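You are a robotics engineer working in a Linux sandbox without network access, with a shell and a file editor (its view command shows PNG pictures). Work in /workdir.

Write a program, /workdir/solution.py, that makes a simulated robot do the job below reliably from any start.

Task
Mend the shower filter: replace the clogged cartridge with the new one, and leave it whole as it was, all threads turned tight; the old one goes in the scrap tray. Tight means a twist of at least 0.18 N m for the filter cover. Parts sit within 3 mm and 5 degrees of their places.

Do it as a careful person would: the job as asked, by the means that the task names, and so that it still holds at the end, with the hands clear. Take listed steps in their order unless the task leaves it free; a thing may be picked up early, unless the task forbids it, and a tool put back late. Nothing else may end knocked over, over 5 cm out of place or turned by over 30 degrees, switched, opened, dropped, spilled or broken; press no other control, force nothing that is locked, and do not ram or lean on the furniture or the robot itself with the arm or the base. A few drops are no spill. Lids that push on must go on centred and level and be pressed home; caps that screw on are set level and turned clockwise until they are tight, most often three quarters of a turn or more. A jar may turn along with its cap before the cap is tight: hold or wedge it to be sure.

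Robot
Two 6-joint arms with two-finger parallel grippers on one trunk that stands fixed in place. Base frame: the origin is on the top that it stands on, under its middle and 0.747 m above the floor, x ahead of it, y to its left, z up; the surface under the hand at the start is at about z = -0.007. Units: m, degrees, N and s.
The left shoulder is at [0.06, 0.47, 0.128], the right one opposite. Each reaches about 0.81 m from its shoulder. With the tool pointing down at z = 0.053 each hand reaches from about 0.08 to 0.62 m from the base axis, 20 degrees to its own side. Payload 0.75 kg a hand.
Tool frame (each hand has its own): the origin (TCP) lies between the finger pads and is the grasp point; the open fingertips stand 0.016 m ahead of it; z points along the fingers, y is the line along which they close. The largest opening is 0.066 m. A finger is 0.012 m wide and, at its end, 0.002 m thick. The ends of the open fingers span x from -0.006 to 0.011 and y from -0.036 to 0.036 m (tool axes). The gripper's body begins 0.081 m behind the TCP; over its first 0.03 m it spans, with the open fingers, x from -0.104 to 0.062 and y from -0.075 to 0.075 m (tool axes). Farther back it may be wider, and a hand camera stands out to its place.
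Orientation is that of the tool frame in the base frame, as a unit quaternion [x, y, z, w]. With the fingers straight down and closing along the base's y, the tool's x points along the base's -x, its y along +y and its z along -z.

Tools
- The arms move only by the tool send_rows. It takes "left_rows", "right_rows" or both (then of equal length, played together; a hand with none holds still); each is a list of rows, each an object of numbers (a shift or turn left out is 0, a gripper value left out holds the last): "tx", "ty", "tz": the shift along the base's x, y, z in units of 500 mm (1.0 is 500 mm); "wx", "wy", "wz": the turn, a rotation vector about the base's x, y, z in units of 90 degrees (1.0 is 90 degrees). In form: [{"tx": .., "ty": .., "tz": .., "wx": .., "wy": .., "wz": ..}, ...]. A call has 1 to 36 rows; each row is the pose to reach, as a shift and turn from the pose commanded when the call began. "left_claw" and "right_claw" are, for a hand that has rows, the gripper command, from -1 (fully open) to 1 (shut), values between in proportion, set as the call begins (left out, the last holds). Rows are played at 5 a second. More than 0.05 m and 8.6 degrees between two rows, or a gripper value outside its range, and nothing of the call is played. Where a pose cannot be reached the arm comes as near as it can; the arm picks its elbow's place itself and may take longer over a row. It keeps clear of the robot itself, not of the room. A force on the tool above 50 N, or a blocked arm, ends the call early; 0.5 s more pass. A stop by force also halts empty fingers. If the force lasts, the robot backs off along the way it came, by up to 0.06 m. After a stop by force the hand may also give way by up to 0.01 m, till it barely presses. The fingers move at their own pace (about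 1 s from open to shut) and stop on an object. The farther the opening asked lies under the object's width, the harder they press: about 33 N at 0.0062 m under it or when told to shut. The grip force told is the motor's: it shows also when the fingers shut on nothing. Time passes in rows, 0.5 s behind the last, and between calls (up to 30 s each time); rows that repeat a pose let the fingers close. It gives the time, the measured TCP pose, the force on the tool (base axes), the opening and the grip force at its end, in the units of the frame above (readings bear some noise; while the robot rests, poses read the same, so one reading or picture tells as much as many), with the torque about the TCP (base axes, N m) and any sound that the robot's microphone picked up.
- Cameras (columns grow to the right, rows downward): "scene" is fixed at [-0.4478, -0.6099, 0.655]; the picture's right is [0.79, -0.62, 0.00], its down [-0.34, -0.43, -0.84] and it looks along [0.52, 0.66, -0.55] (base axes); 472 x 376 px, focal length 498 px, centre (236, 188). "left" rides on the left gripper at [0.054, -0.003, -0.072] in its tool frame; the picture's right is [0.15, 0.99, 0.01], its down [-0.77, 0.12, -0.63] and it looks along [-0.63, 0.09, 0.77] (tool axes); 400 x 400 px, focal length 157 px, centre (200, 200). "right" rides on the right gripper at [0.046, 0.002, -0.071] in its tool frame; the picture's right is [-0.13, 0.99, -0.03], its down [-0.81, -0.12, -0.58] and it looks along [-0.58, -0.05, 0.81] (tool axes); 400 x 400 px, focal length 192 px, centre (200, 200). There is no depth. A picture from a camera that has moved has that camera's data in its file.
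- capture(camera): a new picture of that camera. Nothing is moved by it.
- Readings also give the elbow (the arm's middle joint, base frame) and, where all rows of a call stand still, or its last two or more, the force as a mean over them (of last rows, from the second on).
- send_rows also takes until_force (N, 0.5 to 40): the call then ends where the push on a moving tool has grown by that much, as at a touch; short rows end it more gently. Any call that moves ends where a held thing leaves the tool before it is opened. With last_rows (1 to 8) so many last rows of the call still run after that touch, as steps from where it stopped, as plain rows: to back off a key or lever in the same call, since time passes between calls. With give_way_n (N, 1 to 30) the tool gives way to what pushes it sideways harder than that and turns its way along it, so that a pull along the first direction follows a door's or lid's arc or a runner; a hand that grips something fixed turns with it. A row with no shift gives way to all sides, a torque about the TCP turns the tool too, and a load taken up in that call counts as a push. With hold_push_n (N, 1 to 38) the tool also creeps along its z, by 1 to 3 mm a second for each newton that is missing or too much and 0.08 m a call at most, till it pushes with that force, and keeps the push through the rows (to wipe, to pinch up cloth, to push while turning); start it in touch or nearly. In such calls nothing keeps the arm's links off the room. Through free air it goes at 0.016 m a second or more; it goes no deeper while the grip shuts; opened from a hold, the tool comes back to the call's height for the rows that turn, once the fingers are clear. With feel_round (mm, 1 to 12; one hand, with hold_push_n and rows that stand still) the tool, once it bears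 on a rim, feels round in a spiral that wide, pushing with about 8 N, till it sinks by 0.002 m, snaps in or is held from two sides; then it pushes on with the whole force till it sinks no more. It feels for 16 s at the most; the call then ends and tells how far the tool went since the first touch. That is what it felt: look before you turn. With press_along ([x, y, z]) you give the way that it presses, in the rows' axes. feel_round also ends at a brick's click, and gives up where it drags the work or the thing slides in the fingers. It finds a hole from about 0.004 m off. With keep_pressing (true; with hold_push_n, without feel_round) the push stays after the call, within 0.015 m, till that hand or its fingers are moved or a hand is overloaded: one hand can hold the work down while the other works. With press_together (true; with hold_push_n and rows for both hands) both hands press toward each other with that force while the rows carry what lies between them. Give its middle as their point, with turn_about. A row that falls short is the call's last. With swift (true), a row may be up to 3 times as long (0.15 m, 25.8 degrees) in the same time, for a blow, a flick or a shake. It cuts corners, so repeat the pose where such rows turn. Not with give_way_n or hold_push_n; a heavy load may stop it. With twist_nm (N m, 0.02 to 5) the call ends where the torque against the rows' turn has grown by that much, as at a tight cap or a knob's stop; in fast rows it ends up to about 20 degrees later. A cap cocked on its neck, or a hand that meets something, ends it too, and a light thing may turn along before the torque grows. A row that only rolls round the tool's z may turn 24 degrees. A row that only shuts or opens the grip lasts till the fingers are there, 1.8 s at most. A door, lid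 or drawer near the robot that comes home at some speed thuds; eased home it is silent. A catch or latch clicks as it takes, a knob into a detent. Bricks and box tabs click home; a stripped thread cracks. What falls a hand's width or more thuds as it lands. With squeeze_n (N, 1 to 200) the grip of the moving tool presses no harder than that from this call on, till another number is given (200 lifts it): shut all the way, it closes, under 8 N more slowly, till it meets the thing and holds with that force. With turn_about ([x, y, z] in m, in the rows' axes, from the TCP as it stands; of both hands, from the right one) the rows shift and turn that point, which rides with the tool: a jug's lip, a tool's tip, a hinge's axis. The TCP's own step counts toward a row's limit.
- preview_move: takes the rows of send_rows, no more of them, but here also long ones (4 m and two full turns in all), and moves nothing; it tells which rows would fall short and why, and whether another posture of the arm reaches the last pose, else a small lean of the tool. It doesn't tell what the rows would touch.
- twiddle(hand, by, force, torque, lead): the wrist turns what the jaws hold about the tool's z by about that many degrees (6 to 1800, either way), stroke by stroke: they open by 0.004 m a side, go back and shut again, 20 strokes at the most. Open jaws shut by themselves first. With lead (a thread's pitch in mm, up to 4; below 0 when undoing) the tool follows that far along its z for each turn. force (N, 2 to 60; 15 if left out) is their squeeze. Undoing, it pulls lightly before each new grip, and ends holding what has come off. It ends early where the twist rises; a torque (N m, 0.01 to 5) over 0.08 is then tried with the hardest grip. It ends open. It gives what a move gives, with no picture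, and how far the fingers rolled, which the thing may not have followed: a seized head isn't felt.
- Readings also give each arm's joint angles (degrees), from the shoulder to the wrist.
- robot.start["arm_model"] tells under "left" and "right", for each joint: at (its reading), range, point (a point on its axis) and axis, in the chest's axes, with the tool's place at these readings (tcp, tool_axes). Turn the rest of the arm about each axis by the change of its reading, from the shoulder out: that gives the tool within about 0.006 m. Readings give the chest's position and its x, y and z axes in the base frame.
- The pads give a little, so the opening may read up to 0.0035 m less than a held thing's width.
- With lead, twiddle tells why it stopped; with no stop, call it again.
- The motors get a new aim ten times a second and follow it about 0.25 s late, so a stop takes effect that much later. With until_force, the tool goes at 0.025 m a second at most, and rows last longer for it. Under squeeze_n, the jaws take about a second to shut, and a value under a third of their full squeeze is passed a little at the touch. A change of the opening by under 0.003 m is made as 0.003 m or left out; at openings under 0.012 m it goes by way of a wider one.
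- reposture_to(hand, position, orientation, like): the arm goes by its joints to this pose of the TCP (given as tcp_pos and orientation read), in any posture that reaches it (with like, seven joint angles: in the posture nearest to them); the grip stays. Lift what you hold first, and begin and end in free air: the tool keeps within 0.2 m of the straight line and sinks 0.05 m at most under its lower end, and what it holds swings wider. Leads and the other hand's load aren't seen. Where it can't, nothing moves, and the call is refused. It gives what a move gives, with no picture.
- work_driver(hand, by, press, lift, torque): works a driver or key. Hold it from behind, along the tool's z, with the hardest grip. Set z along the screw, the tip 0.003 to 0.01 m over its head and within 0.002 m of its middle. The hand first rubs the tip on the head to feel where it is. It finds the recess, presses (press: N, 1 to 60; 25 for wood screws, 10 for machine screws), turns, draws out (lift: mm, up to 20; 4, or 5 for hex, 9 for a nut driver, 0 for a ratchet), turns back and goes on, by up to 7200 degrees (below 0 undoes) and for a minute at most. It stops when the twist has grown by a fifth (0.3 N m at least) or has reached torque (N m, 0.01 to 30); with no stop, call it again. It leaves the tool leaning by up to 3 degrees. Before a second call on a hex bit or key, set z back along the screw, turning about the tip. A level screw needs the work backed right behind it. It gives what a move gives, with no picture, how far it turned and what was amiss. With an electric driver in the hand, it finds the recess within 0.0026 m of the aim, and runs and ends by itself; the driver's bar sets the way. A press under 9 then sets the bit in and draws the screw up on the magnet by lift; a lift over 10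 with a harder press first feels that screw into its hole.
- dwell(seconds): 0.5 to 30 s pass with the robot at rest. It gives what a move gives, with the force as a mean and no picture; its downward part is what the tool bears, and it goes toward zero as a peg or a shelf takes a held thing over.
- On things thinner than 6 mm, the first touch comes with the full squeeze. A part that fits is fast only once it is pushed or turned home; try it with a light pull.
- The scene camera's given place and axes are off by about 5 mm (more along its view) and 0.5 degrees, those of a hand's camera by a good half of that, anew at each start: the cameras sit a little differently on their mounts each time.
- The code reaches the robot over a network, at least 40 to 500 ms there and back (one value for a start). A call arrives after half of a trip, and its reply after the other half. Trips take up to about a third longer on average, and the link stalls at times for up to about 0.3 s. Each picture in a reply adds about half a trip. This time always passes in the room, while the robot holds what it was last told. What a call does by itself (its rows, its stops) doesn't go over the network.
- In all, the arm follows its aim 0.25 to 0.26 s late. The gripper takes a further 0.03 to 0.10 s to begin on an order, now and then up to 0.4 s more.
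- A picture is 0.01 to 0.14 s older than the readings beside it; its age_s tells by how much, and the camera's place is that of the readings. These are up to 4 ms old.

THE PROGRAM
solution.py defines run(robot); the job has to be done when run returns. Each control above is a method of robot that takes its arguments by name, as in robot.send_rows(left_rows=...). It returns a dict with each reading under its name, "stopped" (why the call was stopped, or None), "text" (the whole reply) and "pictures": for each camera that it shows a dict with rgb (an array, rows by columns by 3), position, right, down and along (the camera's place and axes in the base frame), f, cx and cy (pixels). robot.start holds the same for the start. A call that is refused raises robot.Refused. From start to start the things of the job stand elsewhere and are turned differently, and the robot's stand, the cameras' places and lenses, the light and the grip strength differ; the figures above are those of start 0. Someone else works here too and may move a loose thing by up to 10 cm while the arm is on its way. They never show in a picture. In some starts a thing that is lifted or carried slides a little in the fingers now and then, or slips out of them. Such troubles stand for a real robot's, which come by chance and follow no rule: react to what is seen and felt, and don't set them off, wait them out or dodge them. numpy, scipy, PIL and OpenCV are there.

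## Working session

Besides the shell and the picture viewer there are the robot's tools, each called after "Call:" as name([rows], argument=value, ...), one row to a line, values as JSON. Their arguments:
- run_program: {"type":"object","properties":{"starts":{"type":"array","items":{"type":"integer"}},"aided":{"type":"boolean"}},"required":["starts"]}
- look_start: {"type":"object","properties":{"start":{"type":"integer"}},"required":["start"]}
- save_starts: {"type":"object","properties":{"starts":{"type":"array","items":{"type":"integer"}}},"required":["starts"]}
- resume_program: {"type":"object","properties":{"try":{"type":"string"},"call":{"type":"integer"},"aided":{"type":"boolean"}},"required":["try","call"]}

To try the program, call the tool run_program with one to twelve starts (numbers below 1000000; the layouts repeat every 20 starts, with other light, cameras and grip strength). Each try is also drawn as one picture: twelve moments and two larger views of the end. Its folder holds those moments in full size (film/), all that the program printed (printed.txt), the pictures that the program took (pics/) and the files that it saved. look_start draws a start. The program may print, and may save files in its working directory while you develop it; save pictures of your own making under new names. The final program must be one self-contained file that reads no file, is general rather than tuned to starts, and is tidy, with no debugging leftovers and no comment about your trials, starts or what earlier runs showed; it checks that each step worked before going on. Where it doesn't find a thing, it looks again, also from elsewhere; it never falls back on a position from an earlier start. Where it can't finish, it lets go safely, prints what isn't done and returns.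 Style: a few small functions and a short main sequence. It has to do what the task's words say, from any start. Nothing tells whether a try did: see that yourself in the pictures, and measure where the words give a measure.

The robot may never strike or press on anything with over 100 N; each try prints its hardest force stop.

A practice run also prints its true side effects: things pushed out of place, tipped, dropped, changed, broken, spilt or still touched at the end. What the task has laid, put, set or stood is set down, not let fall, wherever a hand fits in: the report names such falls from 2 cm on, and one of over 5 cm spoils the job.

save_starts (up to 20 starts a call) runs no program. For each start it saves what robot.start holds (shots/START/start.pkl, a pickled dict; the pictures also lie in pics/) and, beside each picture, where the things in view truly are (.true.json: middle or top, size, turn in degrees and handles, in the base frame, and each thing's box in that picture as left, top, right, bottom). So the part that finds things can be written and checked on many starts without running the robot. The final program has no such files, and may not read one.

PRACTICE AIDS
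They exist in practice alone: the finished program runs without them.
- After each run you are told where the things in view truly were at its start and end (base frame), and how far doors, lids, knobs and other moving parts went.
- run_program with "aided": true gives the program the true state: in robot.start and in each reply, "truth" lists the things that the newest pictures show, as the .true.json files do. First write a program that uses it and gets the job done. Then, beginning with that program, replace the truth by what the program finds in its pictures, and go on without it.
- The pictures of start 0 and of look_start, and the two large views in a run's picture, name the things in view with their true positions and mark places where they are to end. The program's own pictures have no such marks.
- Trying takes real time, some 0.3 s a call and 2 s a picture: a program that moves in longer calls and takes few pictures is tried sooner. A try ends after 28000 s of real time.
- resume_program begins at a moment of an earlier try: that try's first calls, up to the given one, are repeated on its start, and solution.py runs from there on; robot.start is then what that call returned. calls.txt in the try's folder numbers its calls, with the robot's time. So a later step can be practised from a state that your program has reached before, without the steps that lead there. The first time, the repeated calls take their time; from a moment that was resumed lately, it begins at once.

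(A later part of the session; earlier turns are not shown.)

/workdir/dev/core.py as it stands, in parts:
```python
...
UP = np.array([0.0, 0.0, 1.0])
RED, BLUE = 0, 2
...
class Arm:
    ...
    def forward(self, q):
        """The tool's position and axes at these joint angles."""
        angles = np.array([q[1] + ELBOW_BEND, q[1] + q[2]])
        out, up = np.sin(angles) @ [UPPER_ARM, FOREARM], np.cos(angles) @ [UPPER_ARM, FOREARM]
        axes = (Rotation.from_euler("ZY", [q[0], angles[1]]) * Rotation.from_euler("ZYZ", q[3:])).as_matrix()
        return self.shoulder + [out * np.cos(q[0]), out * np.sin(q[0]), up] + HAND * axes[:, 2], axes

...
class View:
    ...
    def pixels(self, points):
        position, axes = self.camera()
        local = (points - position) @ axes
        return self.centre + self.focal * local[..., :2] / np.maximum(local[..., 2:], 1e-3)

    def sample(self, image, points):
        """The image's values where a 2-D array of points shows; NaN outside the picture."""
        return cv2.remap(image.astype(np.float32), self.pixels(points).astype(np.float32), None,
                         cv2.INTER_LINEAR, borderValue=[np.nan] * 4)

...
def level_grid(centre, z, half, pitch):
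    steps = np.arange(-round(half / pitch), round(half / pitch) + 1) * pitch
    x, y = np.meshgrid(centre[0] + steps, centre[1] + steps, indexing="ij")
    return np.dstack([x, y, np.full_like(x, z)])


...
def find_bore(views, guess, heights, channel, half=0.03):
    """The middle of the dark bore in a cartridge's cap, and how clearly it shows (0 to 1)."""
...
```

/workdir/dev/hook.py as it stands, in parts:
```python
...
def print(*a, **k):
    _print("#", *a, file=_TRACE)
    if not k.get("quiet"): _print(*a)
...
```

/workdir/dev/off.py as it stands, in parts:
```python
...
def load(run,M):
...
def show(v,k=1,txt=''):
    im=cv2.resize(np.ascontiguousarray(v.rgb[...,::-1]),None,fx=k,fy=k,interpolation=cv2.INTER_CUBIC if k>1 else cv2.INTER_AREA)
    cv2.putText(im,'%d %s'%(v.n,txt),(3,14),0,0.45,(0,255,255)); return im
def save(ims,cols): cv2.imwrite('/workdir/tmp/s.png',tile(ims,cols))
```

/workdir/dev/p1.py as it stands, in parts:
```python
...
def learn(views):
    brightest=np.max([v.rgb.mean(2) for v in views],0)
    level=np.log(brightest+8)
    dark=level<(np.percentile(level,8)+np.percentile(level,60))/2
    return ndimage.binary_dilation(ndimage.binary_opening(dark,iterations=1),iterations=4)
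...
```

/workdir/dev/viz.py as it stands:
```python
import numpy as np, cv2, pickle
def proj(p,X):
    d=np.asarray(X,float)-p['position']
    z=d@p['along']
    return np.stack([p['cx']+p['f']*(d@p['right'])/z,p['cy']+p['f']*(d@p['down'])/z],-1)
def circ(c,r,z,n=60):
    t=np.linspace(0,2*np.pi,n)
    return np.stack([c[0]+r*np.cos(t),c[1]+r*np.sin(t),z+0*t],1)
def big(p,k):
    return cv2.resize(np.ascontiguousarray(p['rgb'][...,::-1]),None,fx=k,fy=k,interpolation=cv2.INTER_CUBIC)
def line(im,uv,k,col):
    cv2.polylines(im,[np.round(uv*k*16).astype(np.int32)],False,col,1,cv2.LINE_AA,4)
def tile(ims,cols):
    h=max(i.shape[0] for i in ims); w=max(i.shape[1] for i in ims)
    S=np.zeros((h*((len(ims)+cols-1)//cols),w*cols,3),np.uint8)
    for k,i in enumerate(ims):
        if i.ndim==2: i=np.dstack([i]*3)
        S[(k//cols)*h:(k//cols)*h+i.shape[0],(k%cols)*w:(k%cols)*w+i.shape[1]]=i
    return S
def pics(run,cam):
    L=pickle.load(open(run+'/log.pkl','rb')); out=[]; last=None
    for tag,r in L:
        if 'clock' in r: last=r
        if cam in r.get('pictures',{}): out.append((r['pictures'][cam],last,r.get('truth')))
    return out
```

```bash
cd /workdir; cat dev/aid2.py; cat dev/hook.py
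```

```text
def thing(r, *names):
    return [t for t in r["truth"] if t["name"] in names][0]

def tour(arm, stops):
    views = []
    for distance, bearing, z, roll, lean in stops:
        xy = arm.polar(distance, bearing * DEG)
        arm.settle(pose_at(xy, z, roll * DEG, arm.outward(xy, lean * DEG)), step=0.03, tries=1)
        views.append(arm.look())
    return views

def last(name):
    for e in _LOG[::-1]:
        for t in (e[8] if e[0] == "look" else e[4].get("truth")) or []:
            if t["name"] == name: return np.array(t["centre"])

def run(robot):
    right, left = Arm(robot, "right"), Arm(robot, "left")
    for arm in (left, right):
        arm.move(pose_at(arm.polar(0.25, arm.bearing(arm.pose)), 0.32, arm.pose[5]))
        arm.anchor()
    lv = tour(left, [(0.22, -35, 0.32, 0, 0), (0.36, -60, 0.32, -40, 0), (0.42, -75, 0.33, 0, 25), (0.36, -85, 0.32, -80, 0), (0.25, -90, 0.22, -45, 0), (0.3, -88, 0.2, 0, 25), (0.2, -70, 0.32, 30, 0)])
    note("left", calibrate(left, lv), left.errors[:6] / DEG, left.errors[6:9] * 1000)
    rv = tour(right, [(0.2, 30, 0.32, 0, 0), (0.19, 60, 0.32, 0, 0), (0.18, 95, 0.32, 0, 0), (0.3, 90, 0.32, 80, 0), (0.38, 70, 0.32, 45, 0), (0.38, 50, 0.33, -40, 0)])
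    note("right", calibrate(right, rv), right.errors[:6] / DEG, right.errors[6:9] * 1000)
    P, N, T = last("filter cover")[:2], last("new cartridge")[:2], last("scrap tray")[:2]
    d, b = right.distance(P), right.bearing(P) / DEG
    cv = tour(right, [(d, b, 0.22, 0, 15), (d - 0.08, b, 0.2, 0, 0), (d, b, 0.2, 45, 0), (d, b, 0.19, 130, 0), (d, b, 0.19, 90, 0)])
    note("right", calibrate(right, rv + cv), right.errors[:6] / DEG, right.errors[6:9] * 1000)
    H, sc = find_bore(cv, P, np.arange(0.11, 0.165, 0.001), RED)
    note("bore", H * 1000, sc, P * 1000)
    def mine(p):
        return right.polar(right.distance(p) * right.distance(H) / right.distance(P), right.bearing(p) + right.bearing(H) - right.bearing(P))
    z = H[2] - 0.016
    right.settle(pose_at(H, H[2] + 0.03, 140 * DEG))
    right.settle(right.above(z), step=0.01, tries=2)
    for k in range(5):
        w = right.grip(); right.look()
        for i, roll in enumerate((0, -140)):
            right.move(pose_at(H, right.pose[2] + 0.0012, roll * DEG), push=-2)
        z0 = right.pose[2]
        right.move(right.above(z0 + 0.006), step=0.003)
        if right.pose[2] > z0 + 0.002:
            right.move(right.above(z0 + 0.016), step=0.003)
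            if right.pose[2] > z0 + 0.008: break
        right.ease()
        right.release()
        z = right.pose[2]
        right.move(pose_at(H, z, 140 * DEG), slack=True)
    right.move(right.above(z + 0.11), step=0.01); right.look()
    cands = [right.polar(r, a * DEG) for r in (0.22, 0.26, 0.3) for a in range(60, 105, 5)]
    Q = max(cands, key=lambda q: min(np.linalg.norm(q - P) - 0.04, np.linalg.norm(q - N), np.linalg.norm(q) - 0.05))
    right.move(pose_at(Q, z + 0.11)); right.look()
    right.settle(right.above(z - 0.045)); right.look()
    right.lower(z - 0.08, 4); zq = right.pose[2]
    right.ease()
    right.release()
    right.move(right.above(zq + 0.06), step=0.01); right.look()
    right.move(right.above(0.2)); right.look()
    # the old one
    lean = next(l for l in np.arange(0, 70, 5) * DEG if left.reaches(pose_at(left.polar(left.distance(H) + 0.03, left.bearing(H)), H[2] + 0.06, 0, left.outward(H, l))))
    tilt = left.outward(H, lean); views = []
    for back, roll in ((0.1, 0), (0.04, -35), (0.03, 0)):
        left.settle(pose_at(left.polar(left.distance(H) - back, left.bearing(H)), H[2] + 0.02 + back, roll * DEG, tilt), tries=1)
        views.append(left.look())
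    note("left", calibrate(left, lv + views), left.errors[:6] / DEG, left.errors[6:9] * 1000)
    G, sc = find_bore(views, H, H[2] + np.arange(-0.02, 0.02, 0.001), RED, 0.04)
    note("left bore", G * 1000, sc, lean / DEG)
    left.settle(pose_at(G, G[2] + 0.03, 0, tilt)); left.look()
    left.settle(left.above(G[2] - 0.02), step=0.01)
    left.grip(); left.look()
    s = thing(left.reply, "clogged cartridge")["size"][2] / 0.1
    table = H[2] - 0.14 * s
    for h in (0, 0.02, 0.04): left.move(left.above(G[2] + h), step=0.003)
    note("pull"); left.look()
    T = last("scrap tray")[:2]
    left.move(pose_at(T, 0.18, 0, left.outward(T, lean))); left.look()
    left.settle(left.above(G[2] - 0.02 - 0.04 * s + 0.018)); left.look()
    left.lower(0.04, 4); left.ease(); left.release()
    left.move(left.above(0.2), step=0.015); left.look()
    left.move(pose_at(left.polar(0.2, -70 * DEG), 0.3)); left.look()
    # the new one
    tour(right, [(0.2, 40, 0.27, 0, 0), (0.18, 85, 0.27, 0, 0)])
    N = mine(last("new cartridge")); views = []
    for h, roll in ((0.2, 0), (0.16, 60), (0.14, 0)):
        right.settle(pose_at(N, h, roll * DEG), tries=1); views.append(right.look())
    if np.linalg.norm(N - mine(last("new cartridge"))) > 0.005:
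        N = mine(last("new cartridge")); views = []; right.move(right.above(0.2)); print("new moved")
        for h, roll in ((0.2, 0), (0.16, 60), (0.14, 0)):
            right.settle(pose_at(N, h, roll * DEG), tries=1); views.append(right.look())
    B, sc = find_bore(views, N, table + 0.1 * s + np.arange(-0.01, 0.01, 0.001), BLUE)
    note("new", B * 1000, sc, table + 0.1 * s)
    right.settle(pose_at(B, B[2] + 0.025)); right.look()
    right.settle(right.above(B[2] - 0.02), step=0.01)
    right.grip(); right.look()
    right.move(right.above(H[2] + 0.03), step=0.015); right.look()
    right.settle(pose_at(H, H[2] + 0.03, 90 * DEG)); right.look()
    right.settle(right.above(H[2] - 0.02 + 0.028), step=0.01)
    note("seat", right.lower(H[2] - 0.03, 32), right.pose[2], H[2] - 0.02); right.look()
    right.ease()
    right.release()
    right.move(right.above(H[2] + 0.04), step=0.01)
    note("seated", *find_bore(tour(right, [(d - 0.08, b, 0.2, 0, 0), (d, b, 0.2, 45, 0), (d, b, 0.19, 130, 0)]), H, H[2] + np.arange(-0.01, 0.03, 0.0005), BLUE)[0] * 1000)
    # the cover
    tour(right, [(0.2, 50, 0.25, 0, 0), (0.18, 95, 0.25, 0, 0)])
    for k in range(2):
        Q = mine(last("filter cover"))
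        right.move(pose_at(Q, H[2] + 0.05)); right.look()
        right.settle(pose_at(Q, zq + 0.07, 60 * DEG), tries=1); right.look()
        right.settle(pose_at(Q, zq + 0.05)); right.look()
        if np.linalg.norm(Q - mine(last("filter cover"))) < 0.003: break
        print("cover moved"); right.move(right.above(H[2] + 0.05))
    right.settle(right.above(zq), step=0.01, tries=2)
    right.grip(); right.look()
    right.move(right.above(z + 0.11), step=0.015); right.look()
    right.settle(pose_at(H, z + 0.1, -140 * DEG)); right.look()
    right.settle(right.above(z + 0.015), step=0.01); right.look()
    right.lower(z - 0.02, 4); right.look()
    note("cover on", right.pose[2], z)
    for k in range(5):
        for roll in np.arange(-70, 141, 70):
            if stop := right.move(pose_at(H, right.pose[2] - 0.0006, roll * DEG), turn=4 * DEG, push=2, twist_nm=0.2): break
        if stop: break
        right.ease()
        right.release()
        right.move(pose_at(H, right.pose[2], -140 * DEG), slack=True)
        right.grip()
    note("turned", k * 280 + right.pose[5] / DEG + 140)
    for k in range(2):
        right.move(pose_at(H, right.pose[2], right.pose[5] + 3.5 * DEG), slack=True)
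    right.move(right.pose, slack=True)
    right.release()
    right.move(pose_at(H, 0.2, right.pose[5]), step=0.01); right.look()


# ---------------- development logging (not part of the final program) ----------------
import pickle as _pickle, sys as _sys, traceback as _tb
np.set_printoptions(linewidth=200, suppress=True, precision=1)
_LOG = []
_SHORT = {"filter cover": "cov", "clogged cartridge": "old", "new cartridge": "new", "scrap tray": "tray"}
_LAST = {}
_N = [0]
_TRACE = open("trace.txt", "w")
_print = print
def print(*a, **k):
    _print("#", *a, file=_TRACE)
    if not k.get("quiet"): _print(*a)
def note(*a):
    print(*a, quiet=True)
def _truth(r):
    out = ""
    for t in r.get("truth") or []:
        if t["name"] in _SHORT:
            s = "%s(%d,%d,%d y%d t%d)" % (_SHORT[t["name"]], *[round(1000 * c) for c in t["centre"]], t["yaw"], t["tilt"])
            if _LAST.get(t["name"]) != s: out += " " + s
            _LAST[t["name"]] = s
    return out
def _who():
    f, names = _sys._getframe(2), []
    while f is not None and f.f_code.co_name != "run":
        names.append(f.f_code.co_name); f = f.f_back
    return "/".join(n for n in names[::-1] if n[0] not in "_<" and n != "move")[-38:]
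_send, _look, _anchor = Arm.send, Arm.look, Arm.anchor
def _anchor2(self):
    p, text = self.pose, self.reply["text"]; _anchor(self); _N[0] += 1
    _print("%d %s anchor moved" % (_N[0], self.side[0]), (self.pose - p)[:3] * 1000, "".join(" !" + l for l in text.split("\n") if not l.startswith(("left_", "right_", "left joints", "right joints", "chest", "clock", "stopped", "stops so"))), file=_TRACE)
Arm.anchor = _anchor2
def _send2(self, commands, **o):
    s = _send(self, commands, **o); r = self.reply; _N[0] += 1
    k = np.array([1000] * 3 + [1 / DEG] * 3); f = lambda v: ",".join("%.1f" % x for x in v)
    _print("%d %.0fs %s %s at(%s r%.0f) err(%s) F(%s) Mz%.2f op%.1f%s%s%s" % (_N[0], r["clock"], self.side[0], _who(), f((self.pose * k)[:3]), self.pose[5] / DEG, f((self.pose - self.goal) * k), ",".join("%.0f" % x for x in r[self.side + "_force"]),
           self.twist, self.opening * 1000, _truth(r), " STOP " + s if s else "", "".join(" !" + l for l in r["text"].split("\n") if not l.startswith(("left_", "right_", "left joints", "right joints", "chest", "clock", "stopped", "stops so")))), file=_TRACE)
    _LOG.append(("send", _N[0], self.side, _who(), r, commands, o, self.errors.copy(), self.goal.copy()))
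    return s
def _look2(self):
    r = self.robot.capture(camera=self.side); _N[0] += 1
    _print("%d %s %s look%s" % (_N[0], self.side[0], _who(), _truth(r)), file=_TRACE)
    _LOG.append(("look", _N[0], self.side, _who(), r["pictures"][self.side], self.reply, self.errors.copy(), dict(_LAST), r.get("truth")))
    return View(self, r["pictures"][self.side])
Arm.send, Arm.look = _send2, _look2
_run = run
def run(robot):
    try:
        note(_truth(robot.start))
        _LOG.append(("start", 0, None, None, robot.start))
        _run(robot)
    except Exception:
        print(_tb.format_exc())
    finally:
        _TRACE.close()
        _pickle.dump(_LOG, open("log.pkl", "wb"))
```

```bash
cd /workdir; cat dev/off.py; cat dev/p1.py; cat dev/t.sh dev/slides.py; ls runs; ls dev
```

```text
"""offline access to logged pictures"""
import sys,pickle,types,numpy as np,cv2,glob
sys.path.insert(0,'/workdir/dev')
from viz import tile
np.set_printoptions(linewidth=200,suppress=True,precision=1)
NAMES={'filter cover':'cov','new cartridge':'new','clogged cartridge':'old','scrap tray':'tray','leaflet':'leaf'}
def load(run,M):
    L=pickle.load(open('/workdir/runs/'+run+'/log.pkl','rb')); out=[]; tr={}
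    arms={s:M.Arm(types.SimpleNamespace(start=L[0][4]),s) for s in ('left','right')}
    for e in L:
        for t in (e[8] if e[0]=='look' else e[4].get('truth')) or []:
            if t['name'] in NAMES: tr[NAMES[t['name']]]=t
        if e[0]=='look':
            a=arms[e[2]]; a.read(e[5]); a.errors=e[6]
            v=M.View(a,e[4]); v.n,v.side,v.who,v.truth,v.op,v.reply=e[1],e[2],e[3],dict(tr),a.opening,e[5]; out.append(v)
    return out
def show(v,k=1,txt=''):
    im=cv2.resize(np.ascontiguousarray(v.rgb[...,::-1]),None,fx=k,fy=k,interpolation=cv2.INTER_CUBIC if k>1 else cv2.INTER_AREA)
    cv2.putText(im,'%d %s'%(v.n,txt),(3,14),0,0.45,(0,255,255)); return im
def save(ims,cols): cv2.imwrite('/workdir/tmp/s.png',tile(ims,cols))
from off import *; import core
from core import *
def learn(views):
    brightest=np.max([v.rgb.mean(2) for v in views],0)
    level=np.log(brightest+8)
    dark=level<(np.percentile(level,8)+np.percentile(level,60))/2
    return ndimage.binary_dilation(ndimage.binary_opening(dark,iterations=1),iterations=4)
def ortho(views,mask,grid):
    out=[]
    for v in views:
        logs=np.log(cv2.GaussianBlur(v.rgb.astype(np.float32),(0,0),1)+8); logs[mask]=np.nan
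        out.append(v.sample(logs,grid))
    return np.array(out)
if __name__=='__main__':
  ims=[]
  for run in sorted(glob.glob('runs/01[12]_start*'))[:12]:
    V=load(run[5:],core); R=[v for v in V if v.side=='right'][:11]; Lf=[v for v in V if v.side=='left'][:7]
    m=learn(R[:6]); ml=learn(Lf)
    grid=level_grid((0.2,-0.1),-0.005,0.4,0.004)
    O=ortho(R,m,grid); grey=np.nanmedian(O[:,40:130,30:130],axis=(0,1,2)); O-=grey
    lum=O.mean(-1); chroma=np.ptp(O,axis=-1)
    plain=(chroma<0.13)&(lum<0.3)&(lum>-0.55); seen=np.isfinite(lum)
    vote=plain.sum(0)/np.maximum(seen.sum(0),1)
    col=np.clip(np.exp(np.nanmedian(O,0))*110,0,255)[...,::-1]
    a=cv2.resize(np.where(m[...,None],(0,0,200),R[1].rgb[...,::-1]).astype(np.uint8),(100,100),interpolation=cv2.INTER_AREA); b=cv2.resize(np.where(ml[...,None],(0,0,200),Lf[1].rgb[...,::-1]).astype(np.uint8),(100,101),interpolation=cv2.INTER_AREA)
    ims.append(np.hstack([np.nan_to_num(col).astype(np.uint8)[::-1,::-1],np.dstack([vote*255]*3).astype(np.uint8)[::-1,::-1],np.vstack([a,b])]))
  save(ims,3)
#!/bin/bash
# t.sh run pattern before after
n=$(grep -n "$2" runs/$1/trace.txt | head -1 | cut -d: -f1); sed -n "$((n>$3?n-$3:1)),$((n+$4))p" runs/$1/trace.txt | grep -v ' look$' | sed 's/ err(/ e(/; s/^\([0-9]*\) [0-9]*s /\1 /' | cut -c1-${5:-175}
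import sys,pickle,types,numpy as np
sys.path.insert(0,'dev')
from core import *
for run in sys.argv[1:]:
    L=pickle.load(open(run+'/log.pkl','rb')); prev={}; pos={}; out=[]
    arms={s:Arm(types.SimpleNamespace(start=L[0][4]),s) for s in ('left','right')}
    for e in L[1:]:
        if e[0]=='send':
            a=arms[e[2]]; a.read(e[4]); a.errors=e[7]
        for t in (e[8] if e[0]=='look' else e[4].get('truth')) or []:
            n={'filter cover':'cov','new cartridge':'new','clogged cartridge':'old','scrap tray':'tray','leaflet':'leaf'}.get(t['name'])
            if not n: continue
            c=np.array(t['centre']); h=None
            for s,a in arms.items():
                p,ax=a.tool
                if ((0.047<a.opening<0.063) if n=='cov' else (0.03<a.opening<0.046)) and np.linalg.norm(c-p)<0.075: h=(np.linalg.norm(c-p)*0+(p-c)[2]*1000,t['tilt'])
            q=prev.get(n)
            if h and q and (abs(h[0]-q[0])>3.5 or abs(h[1]-q[1])>3): out.append('%d %s slid %.0f>%.0f t%d>%d'%(e[1],n,q[0],h[0],q[1],h[1]))
            if h is None and n in pos and np.linalg.norm(c-pos[n])>0.008: out.append('%d %s %s %.0fmm t%d'%(e[1],n,'LOST' if q else 'moved',np.linalg.norm(c-pos[n])*1000,t['tilt']))
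            prev[n]=h; pos[n]=c
    print(run[5:],'; '.join(out[:10]))
002_start1
003_start0
004_start0
005_start0
006_start0
006_start1
006_start11
006_start12
006_start2
006_start3
006_start4
006_start5
006_start6
006_start7
006_start8
006_start9
007_start0
007_start1
008_start9
009_start0
009_start1
009_start2
009_start3
009_start9
010_start1
010_start2
010_start9
011_start1
011_start2
011_start9
012_start0
012_start11
012_start12
012_start3
012_start4
012_start5
012_start6
012_start7
012_start8
012_start9
aid1.py
aid2.py
ba.py
cal_t.py
core.py
exp_fric.py
fitm.py
fric.py
fric2.py
fric3.py
hook.py
kin.py
lib0.py
off.py
p1.py
sfm.py
sheet.py
slides.py
t.sh
tr.py
viz.py
```

```bash
cd /workdir; cat > tmp/a.py <<'E'
import sys; sys.path.insert(0,'dev')
from off import *; import core
V=load('012_start6',core)
for i,v in enumerate(V): print(i,v.n,v.side[0],v.who,end=' | ')
R=[v for v in V if v.side=='right']
save([show(v,0.8) for v in R[:30]],6)
E
python3 tmp/a.py
```

```text
0 6 l tour | 1 8 l tour | 2 10 l tour | 3 12 l tour | 4 14 l tour | 5 16 l tour | 6 18 l tour | 7 20 r tour | 8 22 r tour | 9 24 r tour | 10 26 r tour | 11 28 r tour | 12 30 r tour | 13 32 r tour | 14 34 r tour | 15 36 r tour | 16 38 r tour | 17 40 r tour | 18 45 r  | 19 54 r  | 20 63 r  | 21 69 r  | 22 71 r  | 23 75 r  | 24 84 r  | 25 86 r  | 26 88 l  | 27 90 l  | 28 92 l  | 29 95 l  | 30 98 l  | 31 103 l  | 32 105 l  | 33 108 l  | 34 122 l  | 35 124 l  | 36 126 r tour | 37 128 r tour | 38 130 r  | 39 132 r  | 40 134 r  | 41 136 r  | 42 139 r  | 43 141 r  | 44 148 r  | 45 166 r  | 46 171 r tour | 47 173 r tour | 48 175 r tour | 49 177 r tour | 50 179 r tour | 51 181 r  | 52 183 r  | 53 187 r  | 54 190 r  | 55 192 r  | 56 199 r  | 57 206 r  | 58 211 r  | 59 262 r  | 
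```

View /workdir/tmp/s.png

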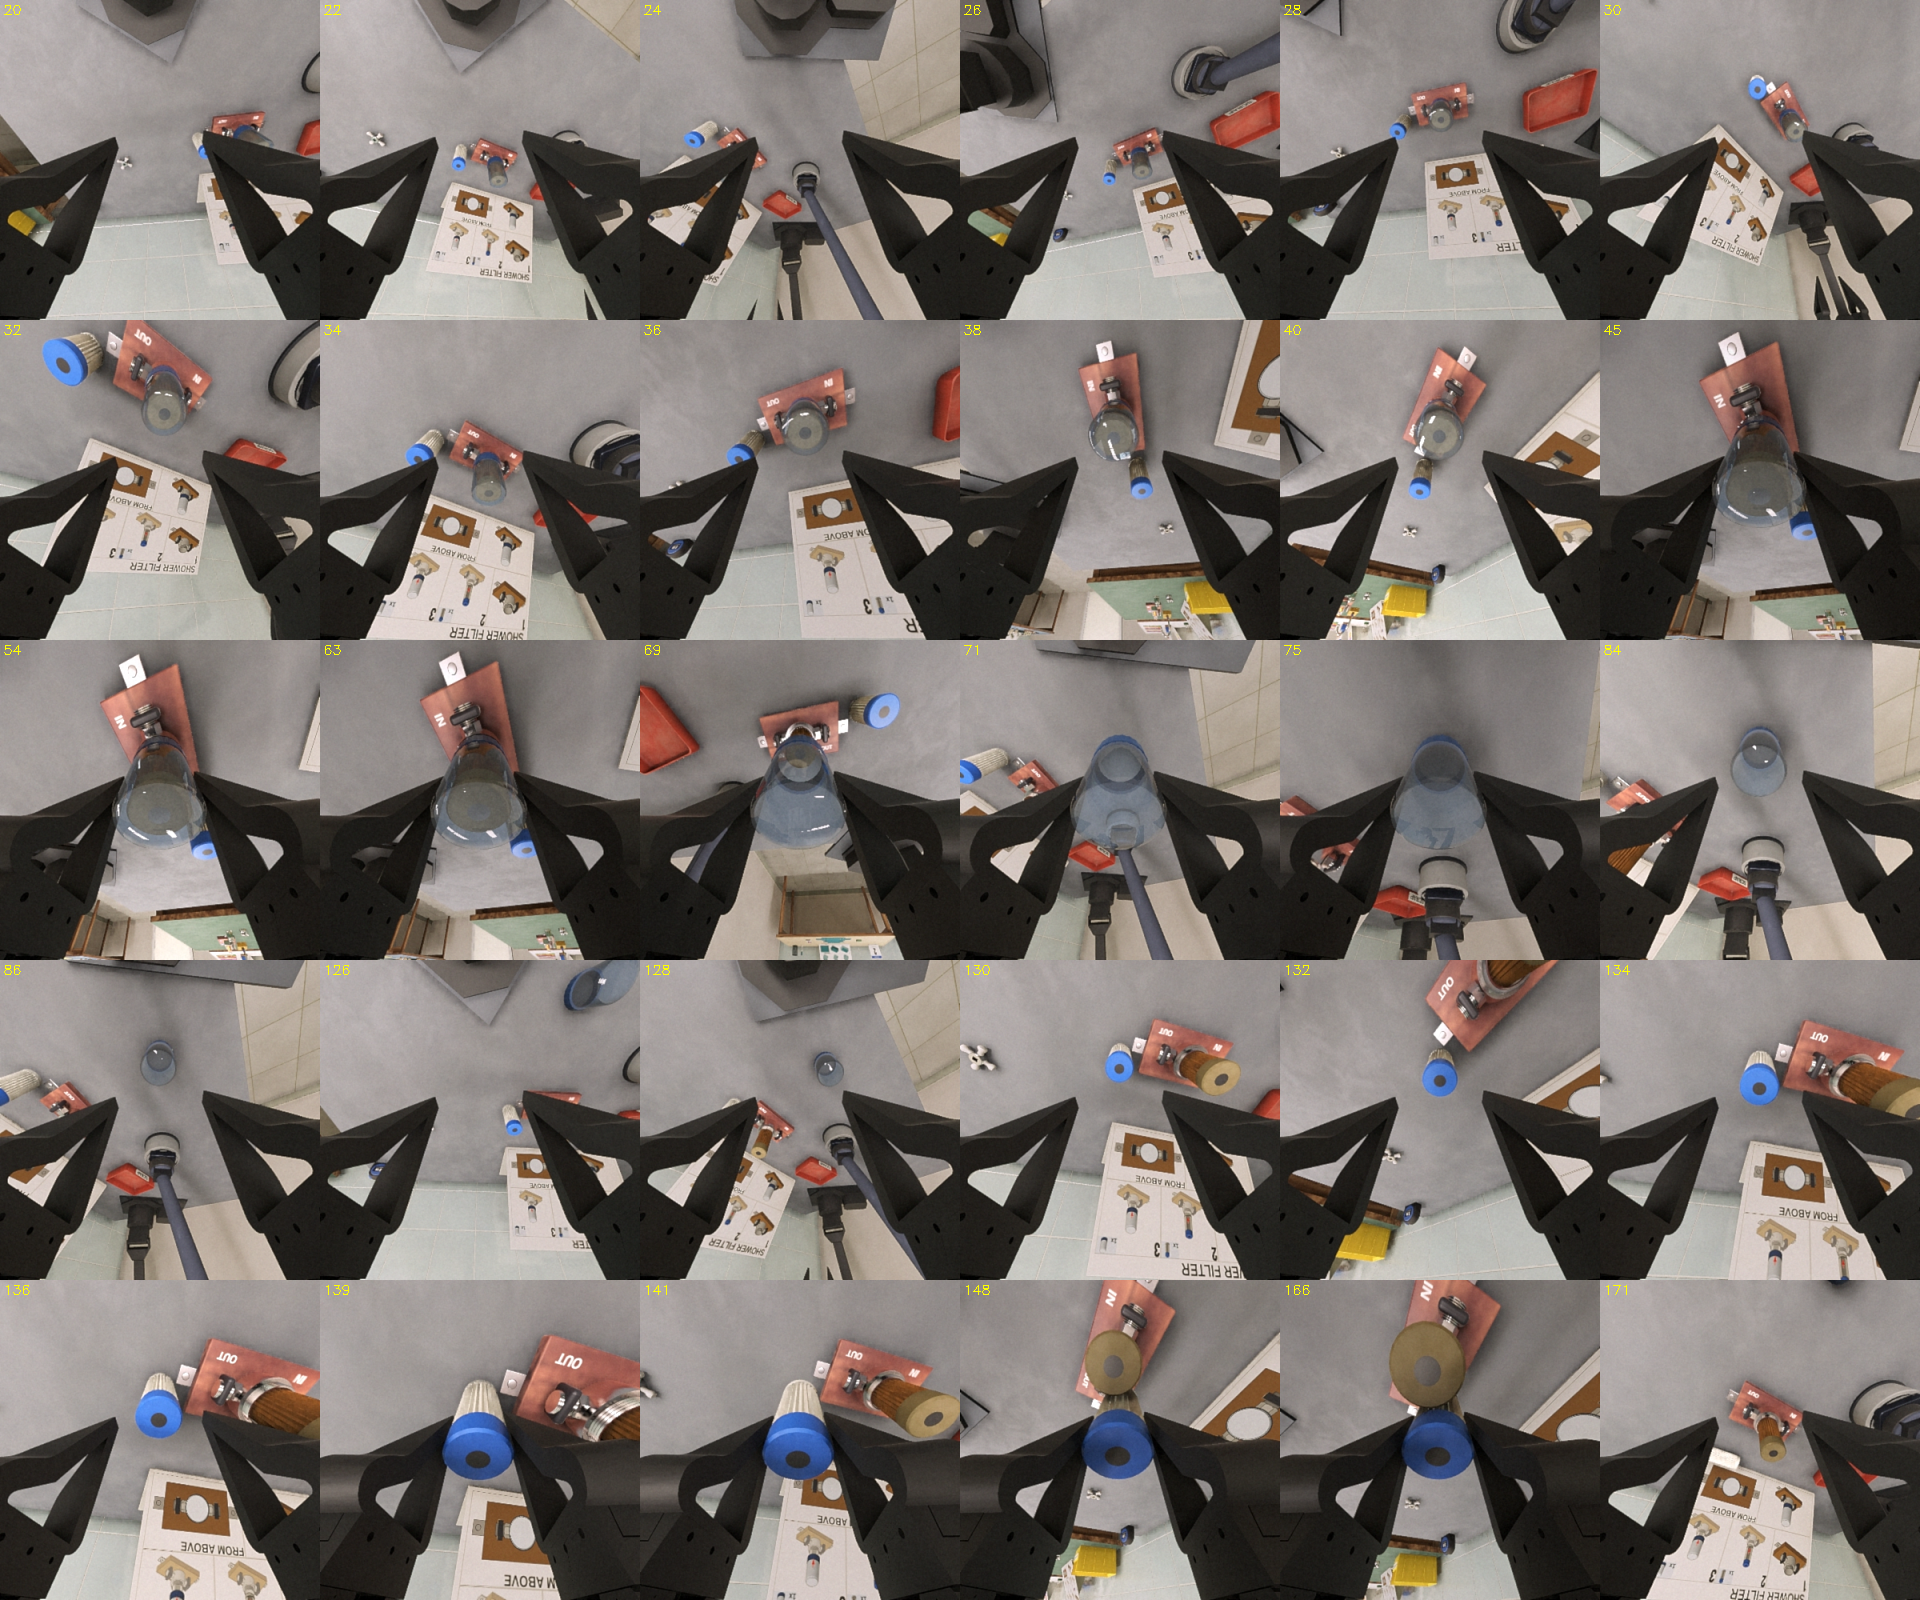

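```bash
cd /workdir; cat > dev/p2.py <<'E'
from off import *; import core
from core import *
from p1 import learn
def edges(v,mask,grid):
    logs=np.log(v.rgb+8.0); logs[mask]=np.nan
    patch=cv2.GaussianBlur(v.sample(logs,grid),(0,0),1.2)
    g=np.gradient(patch,axis=0)+1j*np.gradient(patch,axis=1)
    return (g**2).sum(2)/((np.abs(g)**2).sum(2)+0.015**2)
def profile(views,mask,c,zs):
    out=[]
    for z in zs:
        grid=level_grid(c,z,0.04,0.0005); o=(grid[...,0]-c[0])+1j*(grid[...,1]-c[1]); r=np.round(np.abs(o)/0.0005).astype(int)
        s=np.nanmean([(edges(v,mask,grid)*np.exp(-2j*np.angle(o))).real for v in views],0); ok=np.isfinite(s)
        out.append((np.bincount(r[ok],s[ok],120)/np.maximum(np.bincount(r[ok],None,120),1))[:80])
    return np.array(out)
if __name__=='__main__':
  import warnings; warnings.simplefilter('ignore')
  ims=[]
  for run in ['012_start3','012_start4','012_start5','012_start7','012_start8','012_start9']:
    V=load(run,core); R=[v for v in V if v.side=='right']; m=learn(R[:6]); a=R[0].arm
    s=R[10].truth['cov']['size'][2]/0.093
    H,sc=find_bore(R[6:11],R[10].truth['cov']['centre'],np.arange(0.11,0.165,0.001),RED)
    op=[v for v in R[11:] if v.op>0.063]
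    pk=op[:2]; Q=a.forward(pk[0].joints+a.errors[:6])[0]
    nv=[v for v in op[4:8]]
    B,sc=find_bore(nv,a.forward(nv[-1].joints+a.errors[:6])[0],H[2]-0.04*s+np.arange(-0.01,0.01,0.001),BLUE)
    print(run,'%.3f'%s,H*1000,B*1000)
    dz=np.arange(0.02,-0.11,-0.002)
    for vs,c in ((R[6:11],H),(pk,np.r_[Q[:2],H[2]-0.047*s]),(nv,B)):
        p=profile(vs,m,c,c[2]+dz)
        im=cv2.resize(cv2.applyColorMap((np.clip(p,0,1)*255).astype(np.uint8),cv2.COLORMAP_TURBO),None,fx=3,fy=5,interpolation=cv2.INTER_NEAREST)
        im[::50,::3]=255; im[::3,::60]=255; cv2.putText(im,'%.2f'%s,(3,14),0,0.45,(255,255,255)); ims.append(im)
  save(ims[0::3]+ims[1::3]+ims[2::3],6)
E
time python3 dev/p2.py
```

```text
012_start3 1.075 [ 100.5 -153.5  144. ] [182.4 -90.7 102. ]
012_start4 0.946 [176.5 -39.  131. ] [ 101.1 -180.2   91.2]
012_start5 1.043 [348. -94. 141.] [ 294.4 -255.    99.3]
012_start7 1.000 [196.5 -86.  137. ] [ 234.3 -238.4   98. ]
012_start8 0.978 [ 181.5 -128.5  134. ] [ 120.8 -154.1   94.9]
012_start9 1.043 [181.5 -28.  147. ] [ 157.6 -281.7  103.3]
real	0m21.122s
user	0m21.222s
sys	0m0.100s
```

View /workdir/tmp/s.png

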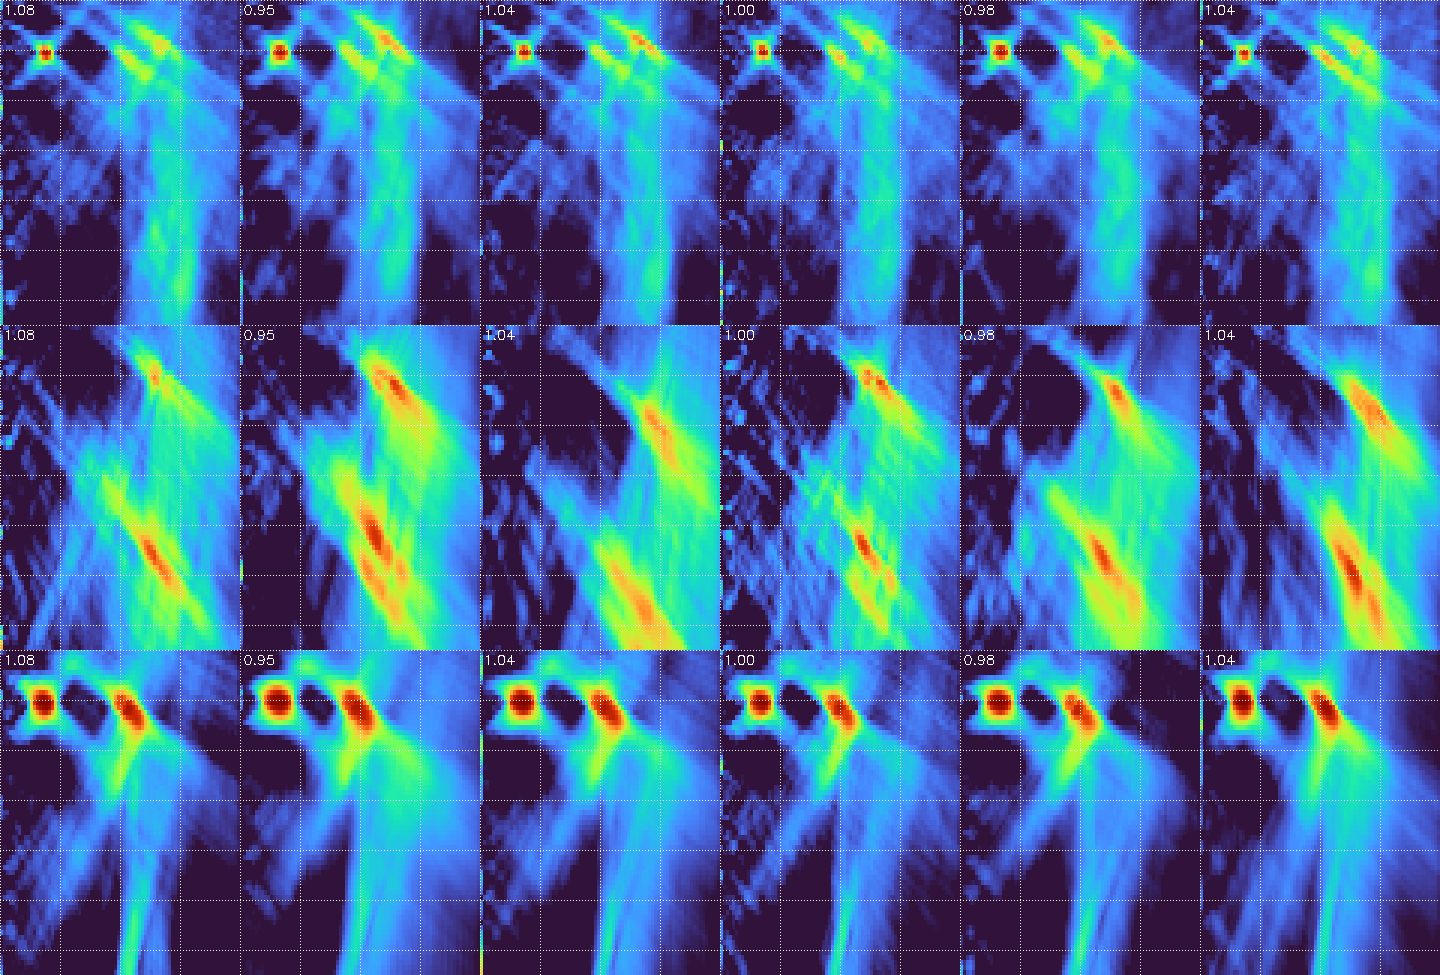

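```bash
cd /workdir; cat > dev/p3.py <<'E'
from off import *; import core, warnings; warnings.simplefilter('ignore')
from core import *
from p1 import learn
CARTRIDGE=[(0.0068,0.0),(0.0202,0.003)]
FILTER=[(0.0068,0.0),(0.0202,0.003),(0.0255,-0.003)]
COVER=[(0.0255,0.002),(0.023,0.072)]
def prep(V):
    for side,n in (('right',6),('left',7)):
        R=[v for v in V if v.side==side]; m=learn(R[:n])
        for v in R: v.logs=np.log(v.rgb+np.float32(8)); v.logs[m]=np.nan
def ring_score(views,grid,radius):
    pitch=grid[1,0,0]-grid[0,0,0]; r=radius/pitch; size=int(1.2*r)+3
    o=np.arange(-size,size+1); o=o[:,None]+1j*o
    ring=np.exp(-((np.abs(o)-r)/(0.7+0.05*r))**2); ring/=ring.sum()
    T=[]
    for v in views:
        patch=cv2.GaussianBlur(v.sample(v.logs,grid),(5,5),1.1)
        g=np.gradient(patch,axis=0)+1j*np.gradient(patch,axis=1)
        T.append((g**2).sum(2)/((np.abs(g)**2).sum(2)+0.02**2))
    t,n=np.nansum(T,0),np.isfinite(T).sum(0).astype(np.float32); k=ring*np.exp(2j*np.angle(o))
    f=lambda a,k:cv2.filter2D(a,-1,k,borderType=cv2.BORDER_CONSTANT)
    t=t/(np.maximum(n,len(views)/2))
    return f(t.real,k.real)+f(t.imag,k.imag)
def volume(views,rings,guess,heights,half,pitch):
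    G=np.array([level_grid(guess,z,half,pitch) for z in heights])
    return G,np.array([np.mean([ring_score(views,g-UP*d,r) for r,d in rings],0) for g in G])
def best(G,S,near=None):
    i=np.unravel_index(S.argmax(),S.shape); p=G[i]
    far=np.linalg.norm((G-(p if near is None else near))[...,:2],axis=-1)>(0.01 if near is None else 0.025)
    j=np.unravel_index(np.where(far,S,-1).argmax(),S.shape)
    return p,S[~far].max(),S[j],G[j]
RUNS=[r[5:] for r in sorted(glob.glob('runs/01[12]_start*'))]
if __name__=='__main__':
  for run in RUNS:
    V=load(run,core); prep(V); R=[v for v in V if v.side=='right']; tr=R[10].truth; out=run+' '
    for key,rings,hs in (('cov',FILTER,np.arange(0.12,0.156,0.007)),('new',CARTRIDGE,np.arange(0.082,0.111,0.007))):
        t=np.array(tr[key]['centre']); p,a,b,q=best(*volume(R[:6],rings,(0.2,-0.15),hs,0.3,0.0018),t)
        out+='%s e(%.0f,%.0f) z%.0f %.2f vs %.2f at (%.0f,%.0f,%.0f) | '%(key,*((p-t)[:2]*1000),p[2]*1000,a,b,*(q*1000))
    print(out)
E
time python3 dev/p3.py
```

```text
011_start1 cov e(-10,2) z148 0.63 vs 0.45 at (160,-316,120) | new e(-7,4) z103 0.93 vs 0.33 at (348,-191,82) | 
011_start2 cov e(9,-5) z148 0.71 vs 0.42 at (121,-245,120) | new e(7,-2) z103 0.93 vs 0.37 at (443,-233,82) | 
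011_start9 cov e(5,-11) z148 0.53 vs 0.36 at (157,-287,120) | new e(-1,-6) z103 0.93 vs 0.33 at (344,-226,82) | 
012_start0 cov e(-1,-1) z141 0.58 vs 0.41 at (22,-312,120) | new e(-1,-1) z103 0.92 vs 0.27 at (92,-38,110) | 
012_start11 cov e(5,-6) z127 0.72 vs 0.21 at (11,-67,127) | new e(3,-3) z89 0.91 vs 0.35 at (321,-91,110) | 
012_start12 cov e(-4,-0) z134 0.59 vs 0.30 at (382,-146,120) | new e(-6,1) z89 0.91 vs 0.38 at (177,-31,110) | 
012_start3 cov e(6,1) z141 0.66 vs 0.32 at (180,-107,120) | new e(7,-3) z103 0.93 vs 0.31 at (312,-271,82) | 
012_start4 cov e(6,-1) z134 0.66 vs 0.31 at (475,5,155) | new e(6,-1) z96 0.89 vs 0.36 at (405,21,89) | 
012_start5 cov e(4,-4) z141 0.75 vs 0.28 at (279,-260,120) | new e(2,-2) z96 0.89 vs 0.27 at (-3,10,89) | 
012_start6 cov e(-7,4) z127 0.72 vs 0.36 at (456,17,134) | new e(-7,3) z89 0.87 vs 0.35 at (227,-91,110) | 
012_start7 cov e(-6,5) z134 0.66 vs 0.25 at (420,-208,148) | new e(-5,3) z96 0.90 vs 0.27 at (342,-285,89) | 
012_start8 cov e(-3,-2) z134 0.69 vs 0.31 at (488,-177,141) | new e(-3,-2) z96 0.88 vs 0.37 at (436,-271,82) | 
012_start9 cov e(7,-9) z148 0.53 vs 0.38 at (155,-287,120) | new e(-1,-6) z103 0.94 vs 0.33 at (346,-226,82) | 
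real	0m23.691s
user	0m24.602s
sys	0m0.663s
```

```bash
cd /workdir; cat > dev/p4.py <<'E'
from p3 import *
from p2 import profile
ims=[]
for run in RUNS:
    V=load(run,core); prep(V); R=[v for v in V if v.side=='right']; Lv=[v for v in V if v.side=='left']; tr=R[10].truth; out=run[4:]+' '; a=R[0].arm
    s=tr['cov']['size'][2]/0.093
    H,sc=find_bore(R[6:11],tr['cov']['centre'],np.arange(0.11,0.165,0.001),RED)
    p,x,y,q=best(*volume(R[6:11],FILTER,H,H[2]+np.arange(-0.01,0.0101,0.002),0.02,0.0005))
    out+='s%.2f H(%.1f,%.1f,%.1f) %.2f/%.2f'%(s,*((p-H)*1000),x,y)
    p,x,y,q=best(*volume(Lv[7:10],CARTRIDGE,H,H[2]+np.arange(-0.02,0.0201,0.002),0.04,0.0005))
    out+=' L(%.1f,%.1f,%.1f) %.2f/%.2f'%(*((p-H)*1000),x,y)
    op=[v for v in R[11:] if v.op>0.063]
    k=max(i for i,v in enumerate(op) if v.who=='tour')
    t=np.array(op[k].truth['cov']['centre']); top=H[2]-0.047*s
    p,x,y,q=best(*volume(op[k-1:k+2],COVER,(0.1,-0.2),[top],0.25,0.0015),t)
    out+=' rough(%.0f,%.0f) %.2f/%.2f at(%.0f,%.0f)'%(*((p-t)[:2]*1000),x,y,*(q[:2]*1000))
    cv=op[-4:-1]
    held=[v for v in R if v.n>cv[-1].n][0]; Q=a.forward(held.joints+a.errors[:6])[0]; Q[2]=top
    p,x,y,q=best(*volume(cv,COVER,Q,top+np.arange(-0.02,0.0201,0.002),0.03,0.0005))
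    out+=' fine(%.1f,%.1f,%.1f) %.2f/%.2f'%(*((p-Q)*1000),x,y)
    print(out)
    pr=profile(cv,np.isnan(cv[0].logs[...,0]),p,top+np.arange(0.02,-0.11,-0.002))
    im=cv2.resize(cv2.applyColorMap((np.clip(pr,0,1)*255).astype(np.uint8),cv2.COLORMAP_TURBO),None,fx=3,fy=5,interpolation=cv2.INTER_NEAREST)
    im[::50,::3]=255; im[::3,::60]=255; cv2.putText(im,'%.2f'%s,(3,14),0,0.45,(255,255,255))
    v=cv[-1]; c=v.pixels(p-UP*0.03).astype(int); crop=cv2.resize(v.rgb[c[1]-60:c[1]+60,c[0]-60:c[0]+60,::-1],None,fx=2,fy=2,interpolation=cv2.INTER_CUBIC)
    ims.append(np.vstack([im,crop]))
save(ims[:12],6)
E
time python3 dev/p4.py
```

```text
start1 s1.08 H(0.5,0.0,0.0) 0.37/0.11 L(2.5,-3.0,8.0) 0.81/0.64 rough(-8,3) 0.58/0.45 at(-11,-52) fine(-2.5,0.0,8.0) 0.59/0.24
start2 s1.02 H(0.5,0.0,0.0) 0.42/0.10 L(4.5,6.0,-2.0) 0.81/0.61 rough(8,-2) 0.67/0.38 at(12,-50) fine(0.5,-2.0,-0.0) 0.61/0.26
start9 s1.04 H(0.0,0.0,0.0) 0.38/0.11 L(-2.5,9.5,-4.0) 0.81/0.54 rough(2,-3) 0.64/0.42 at(4,-47) fine(-2.0,-6.5,-0.0) 0.55/0.27
start0 s1.06 H(0.5,0.0,0.0) 0.38/0.10 L(4.5,5.0,6.0) 0.77/0.52 rough(-1,-2) 0.56/0.35 at(-1,-47) fine(-3.5,-3.0,4.0) 0.58/0.33
start11 s0.94 H(0.0,0.0,0.0) 0.41/0.12 L(-5.5,3.5,2.0) 0.68/0.58 rough(-0,1) 0.66/0.35 at(-5,-32) fine(-2.0,1.0,-0.0) 0.56/0.26
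start12 s1.02 H(0.0,0.0,0.0) 0.40/0.10 L(14.0,-1.0,-2.0) 0.82/0.64 rough(-6,1) 0.60/0.36 at(-9,-35) fine(-3.5,0.0,4.0) 0.51/0.21
start3 s1.08 H(0.0,0.0,0.0) 0.36/0.11 L(-13.5,-0.5,-0.0) 0.75/0.58 rough(5,-2) 0.62/0.39 at(7,-47) fine(-1.5,-1.5,4.0) 0.52/0.25
start4 s0.95 H(0.0,0.0,0.0) 0.42/0.10 L(-11.0,-3.5,-8.0) 0.68/0.48 rough(7,-1) 0.68/0.34 at(4,-37) fine(3.5,2.0,-2.0) 0.64/0.39
start5 s1.04 H(0.0,0.0,0.0) 0.39/0.12 L(-5.0,4.0,-4.0) 0.83/0.71 rough(1,-3) 0.63/0.40 at(3,-41) fine(-2.5,-2.0,4.0) 0.60/0.28
start6 s0.98 H(0.0,-0.5,0.0) 0.40/0.11 L(10.0,-5.0,2.0) 0.68/0.54 rough(-7,1) 0.66/0.31 at(1,-35) fine(-2.0,0.0,2.0) 0.60/0.25
start7 s1.00 H(0.0,0.0,0.0) 0.43/0.11 L(15.5,-2.5,-2.0) 0.81/0.65 rough(-6,1) 0.67/0.40 at(-8,-41) fine(-1.5,1.0,2.0) 0.57/0.25
start8 s0.98 H(0.0,0.0,0.0) 0.43/0.11 L(6.0,0.0,-2.0) 0.73/0.58 rough(-5,-1) 0.66/0.37 at(-8,-38) fine(-2.5,2.0,-0.0) 0.62/0.30
start9 s1.04 H(0.0,0.0,0.0) 0.38/0.12 L(-2.5,9.5,-4.0) 0.81/0.55 rough(2,-4) 0.62/0.44 at(6,-47) fine(-4.0,2.5,-0.0) 0.58/0.28
real	0m31.247s
user	0m31.304s
sys	0m0.192s
```

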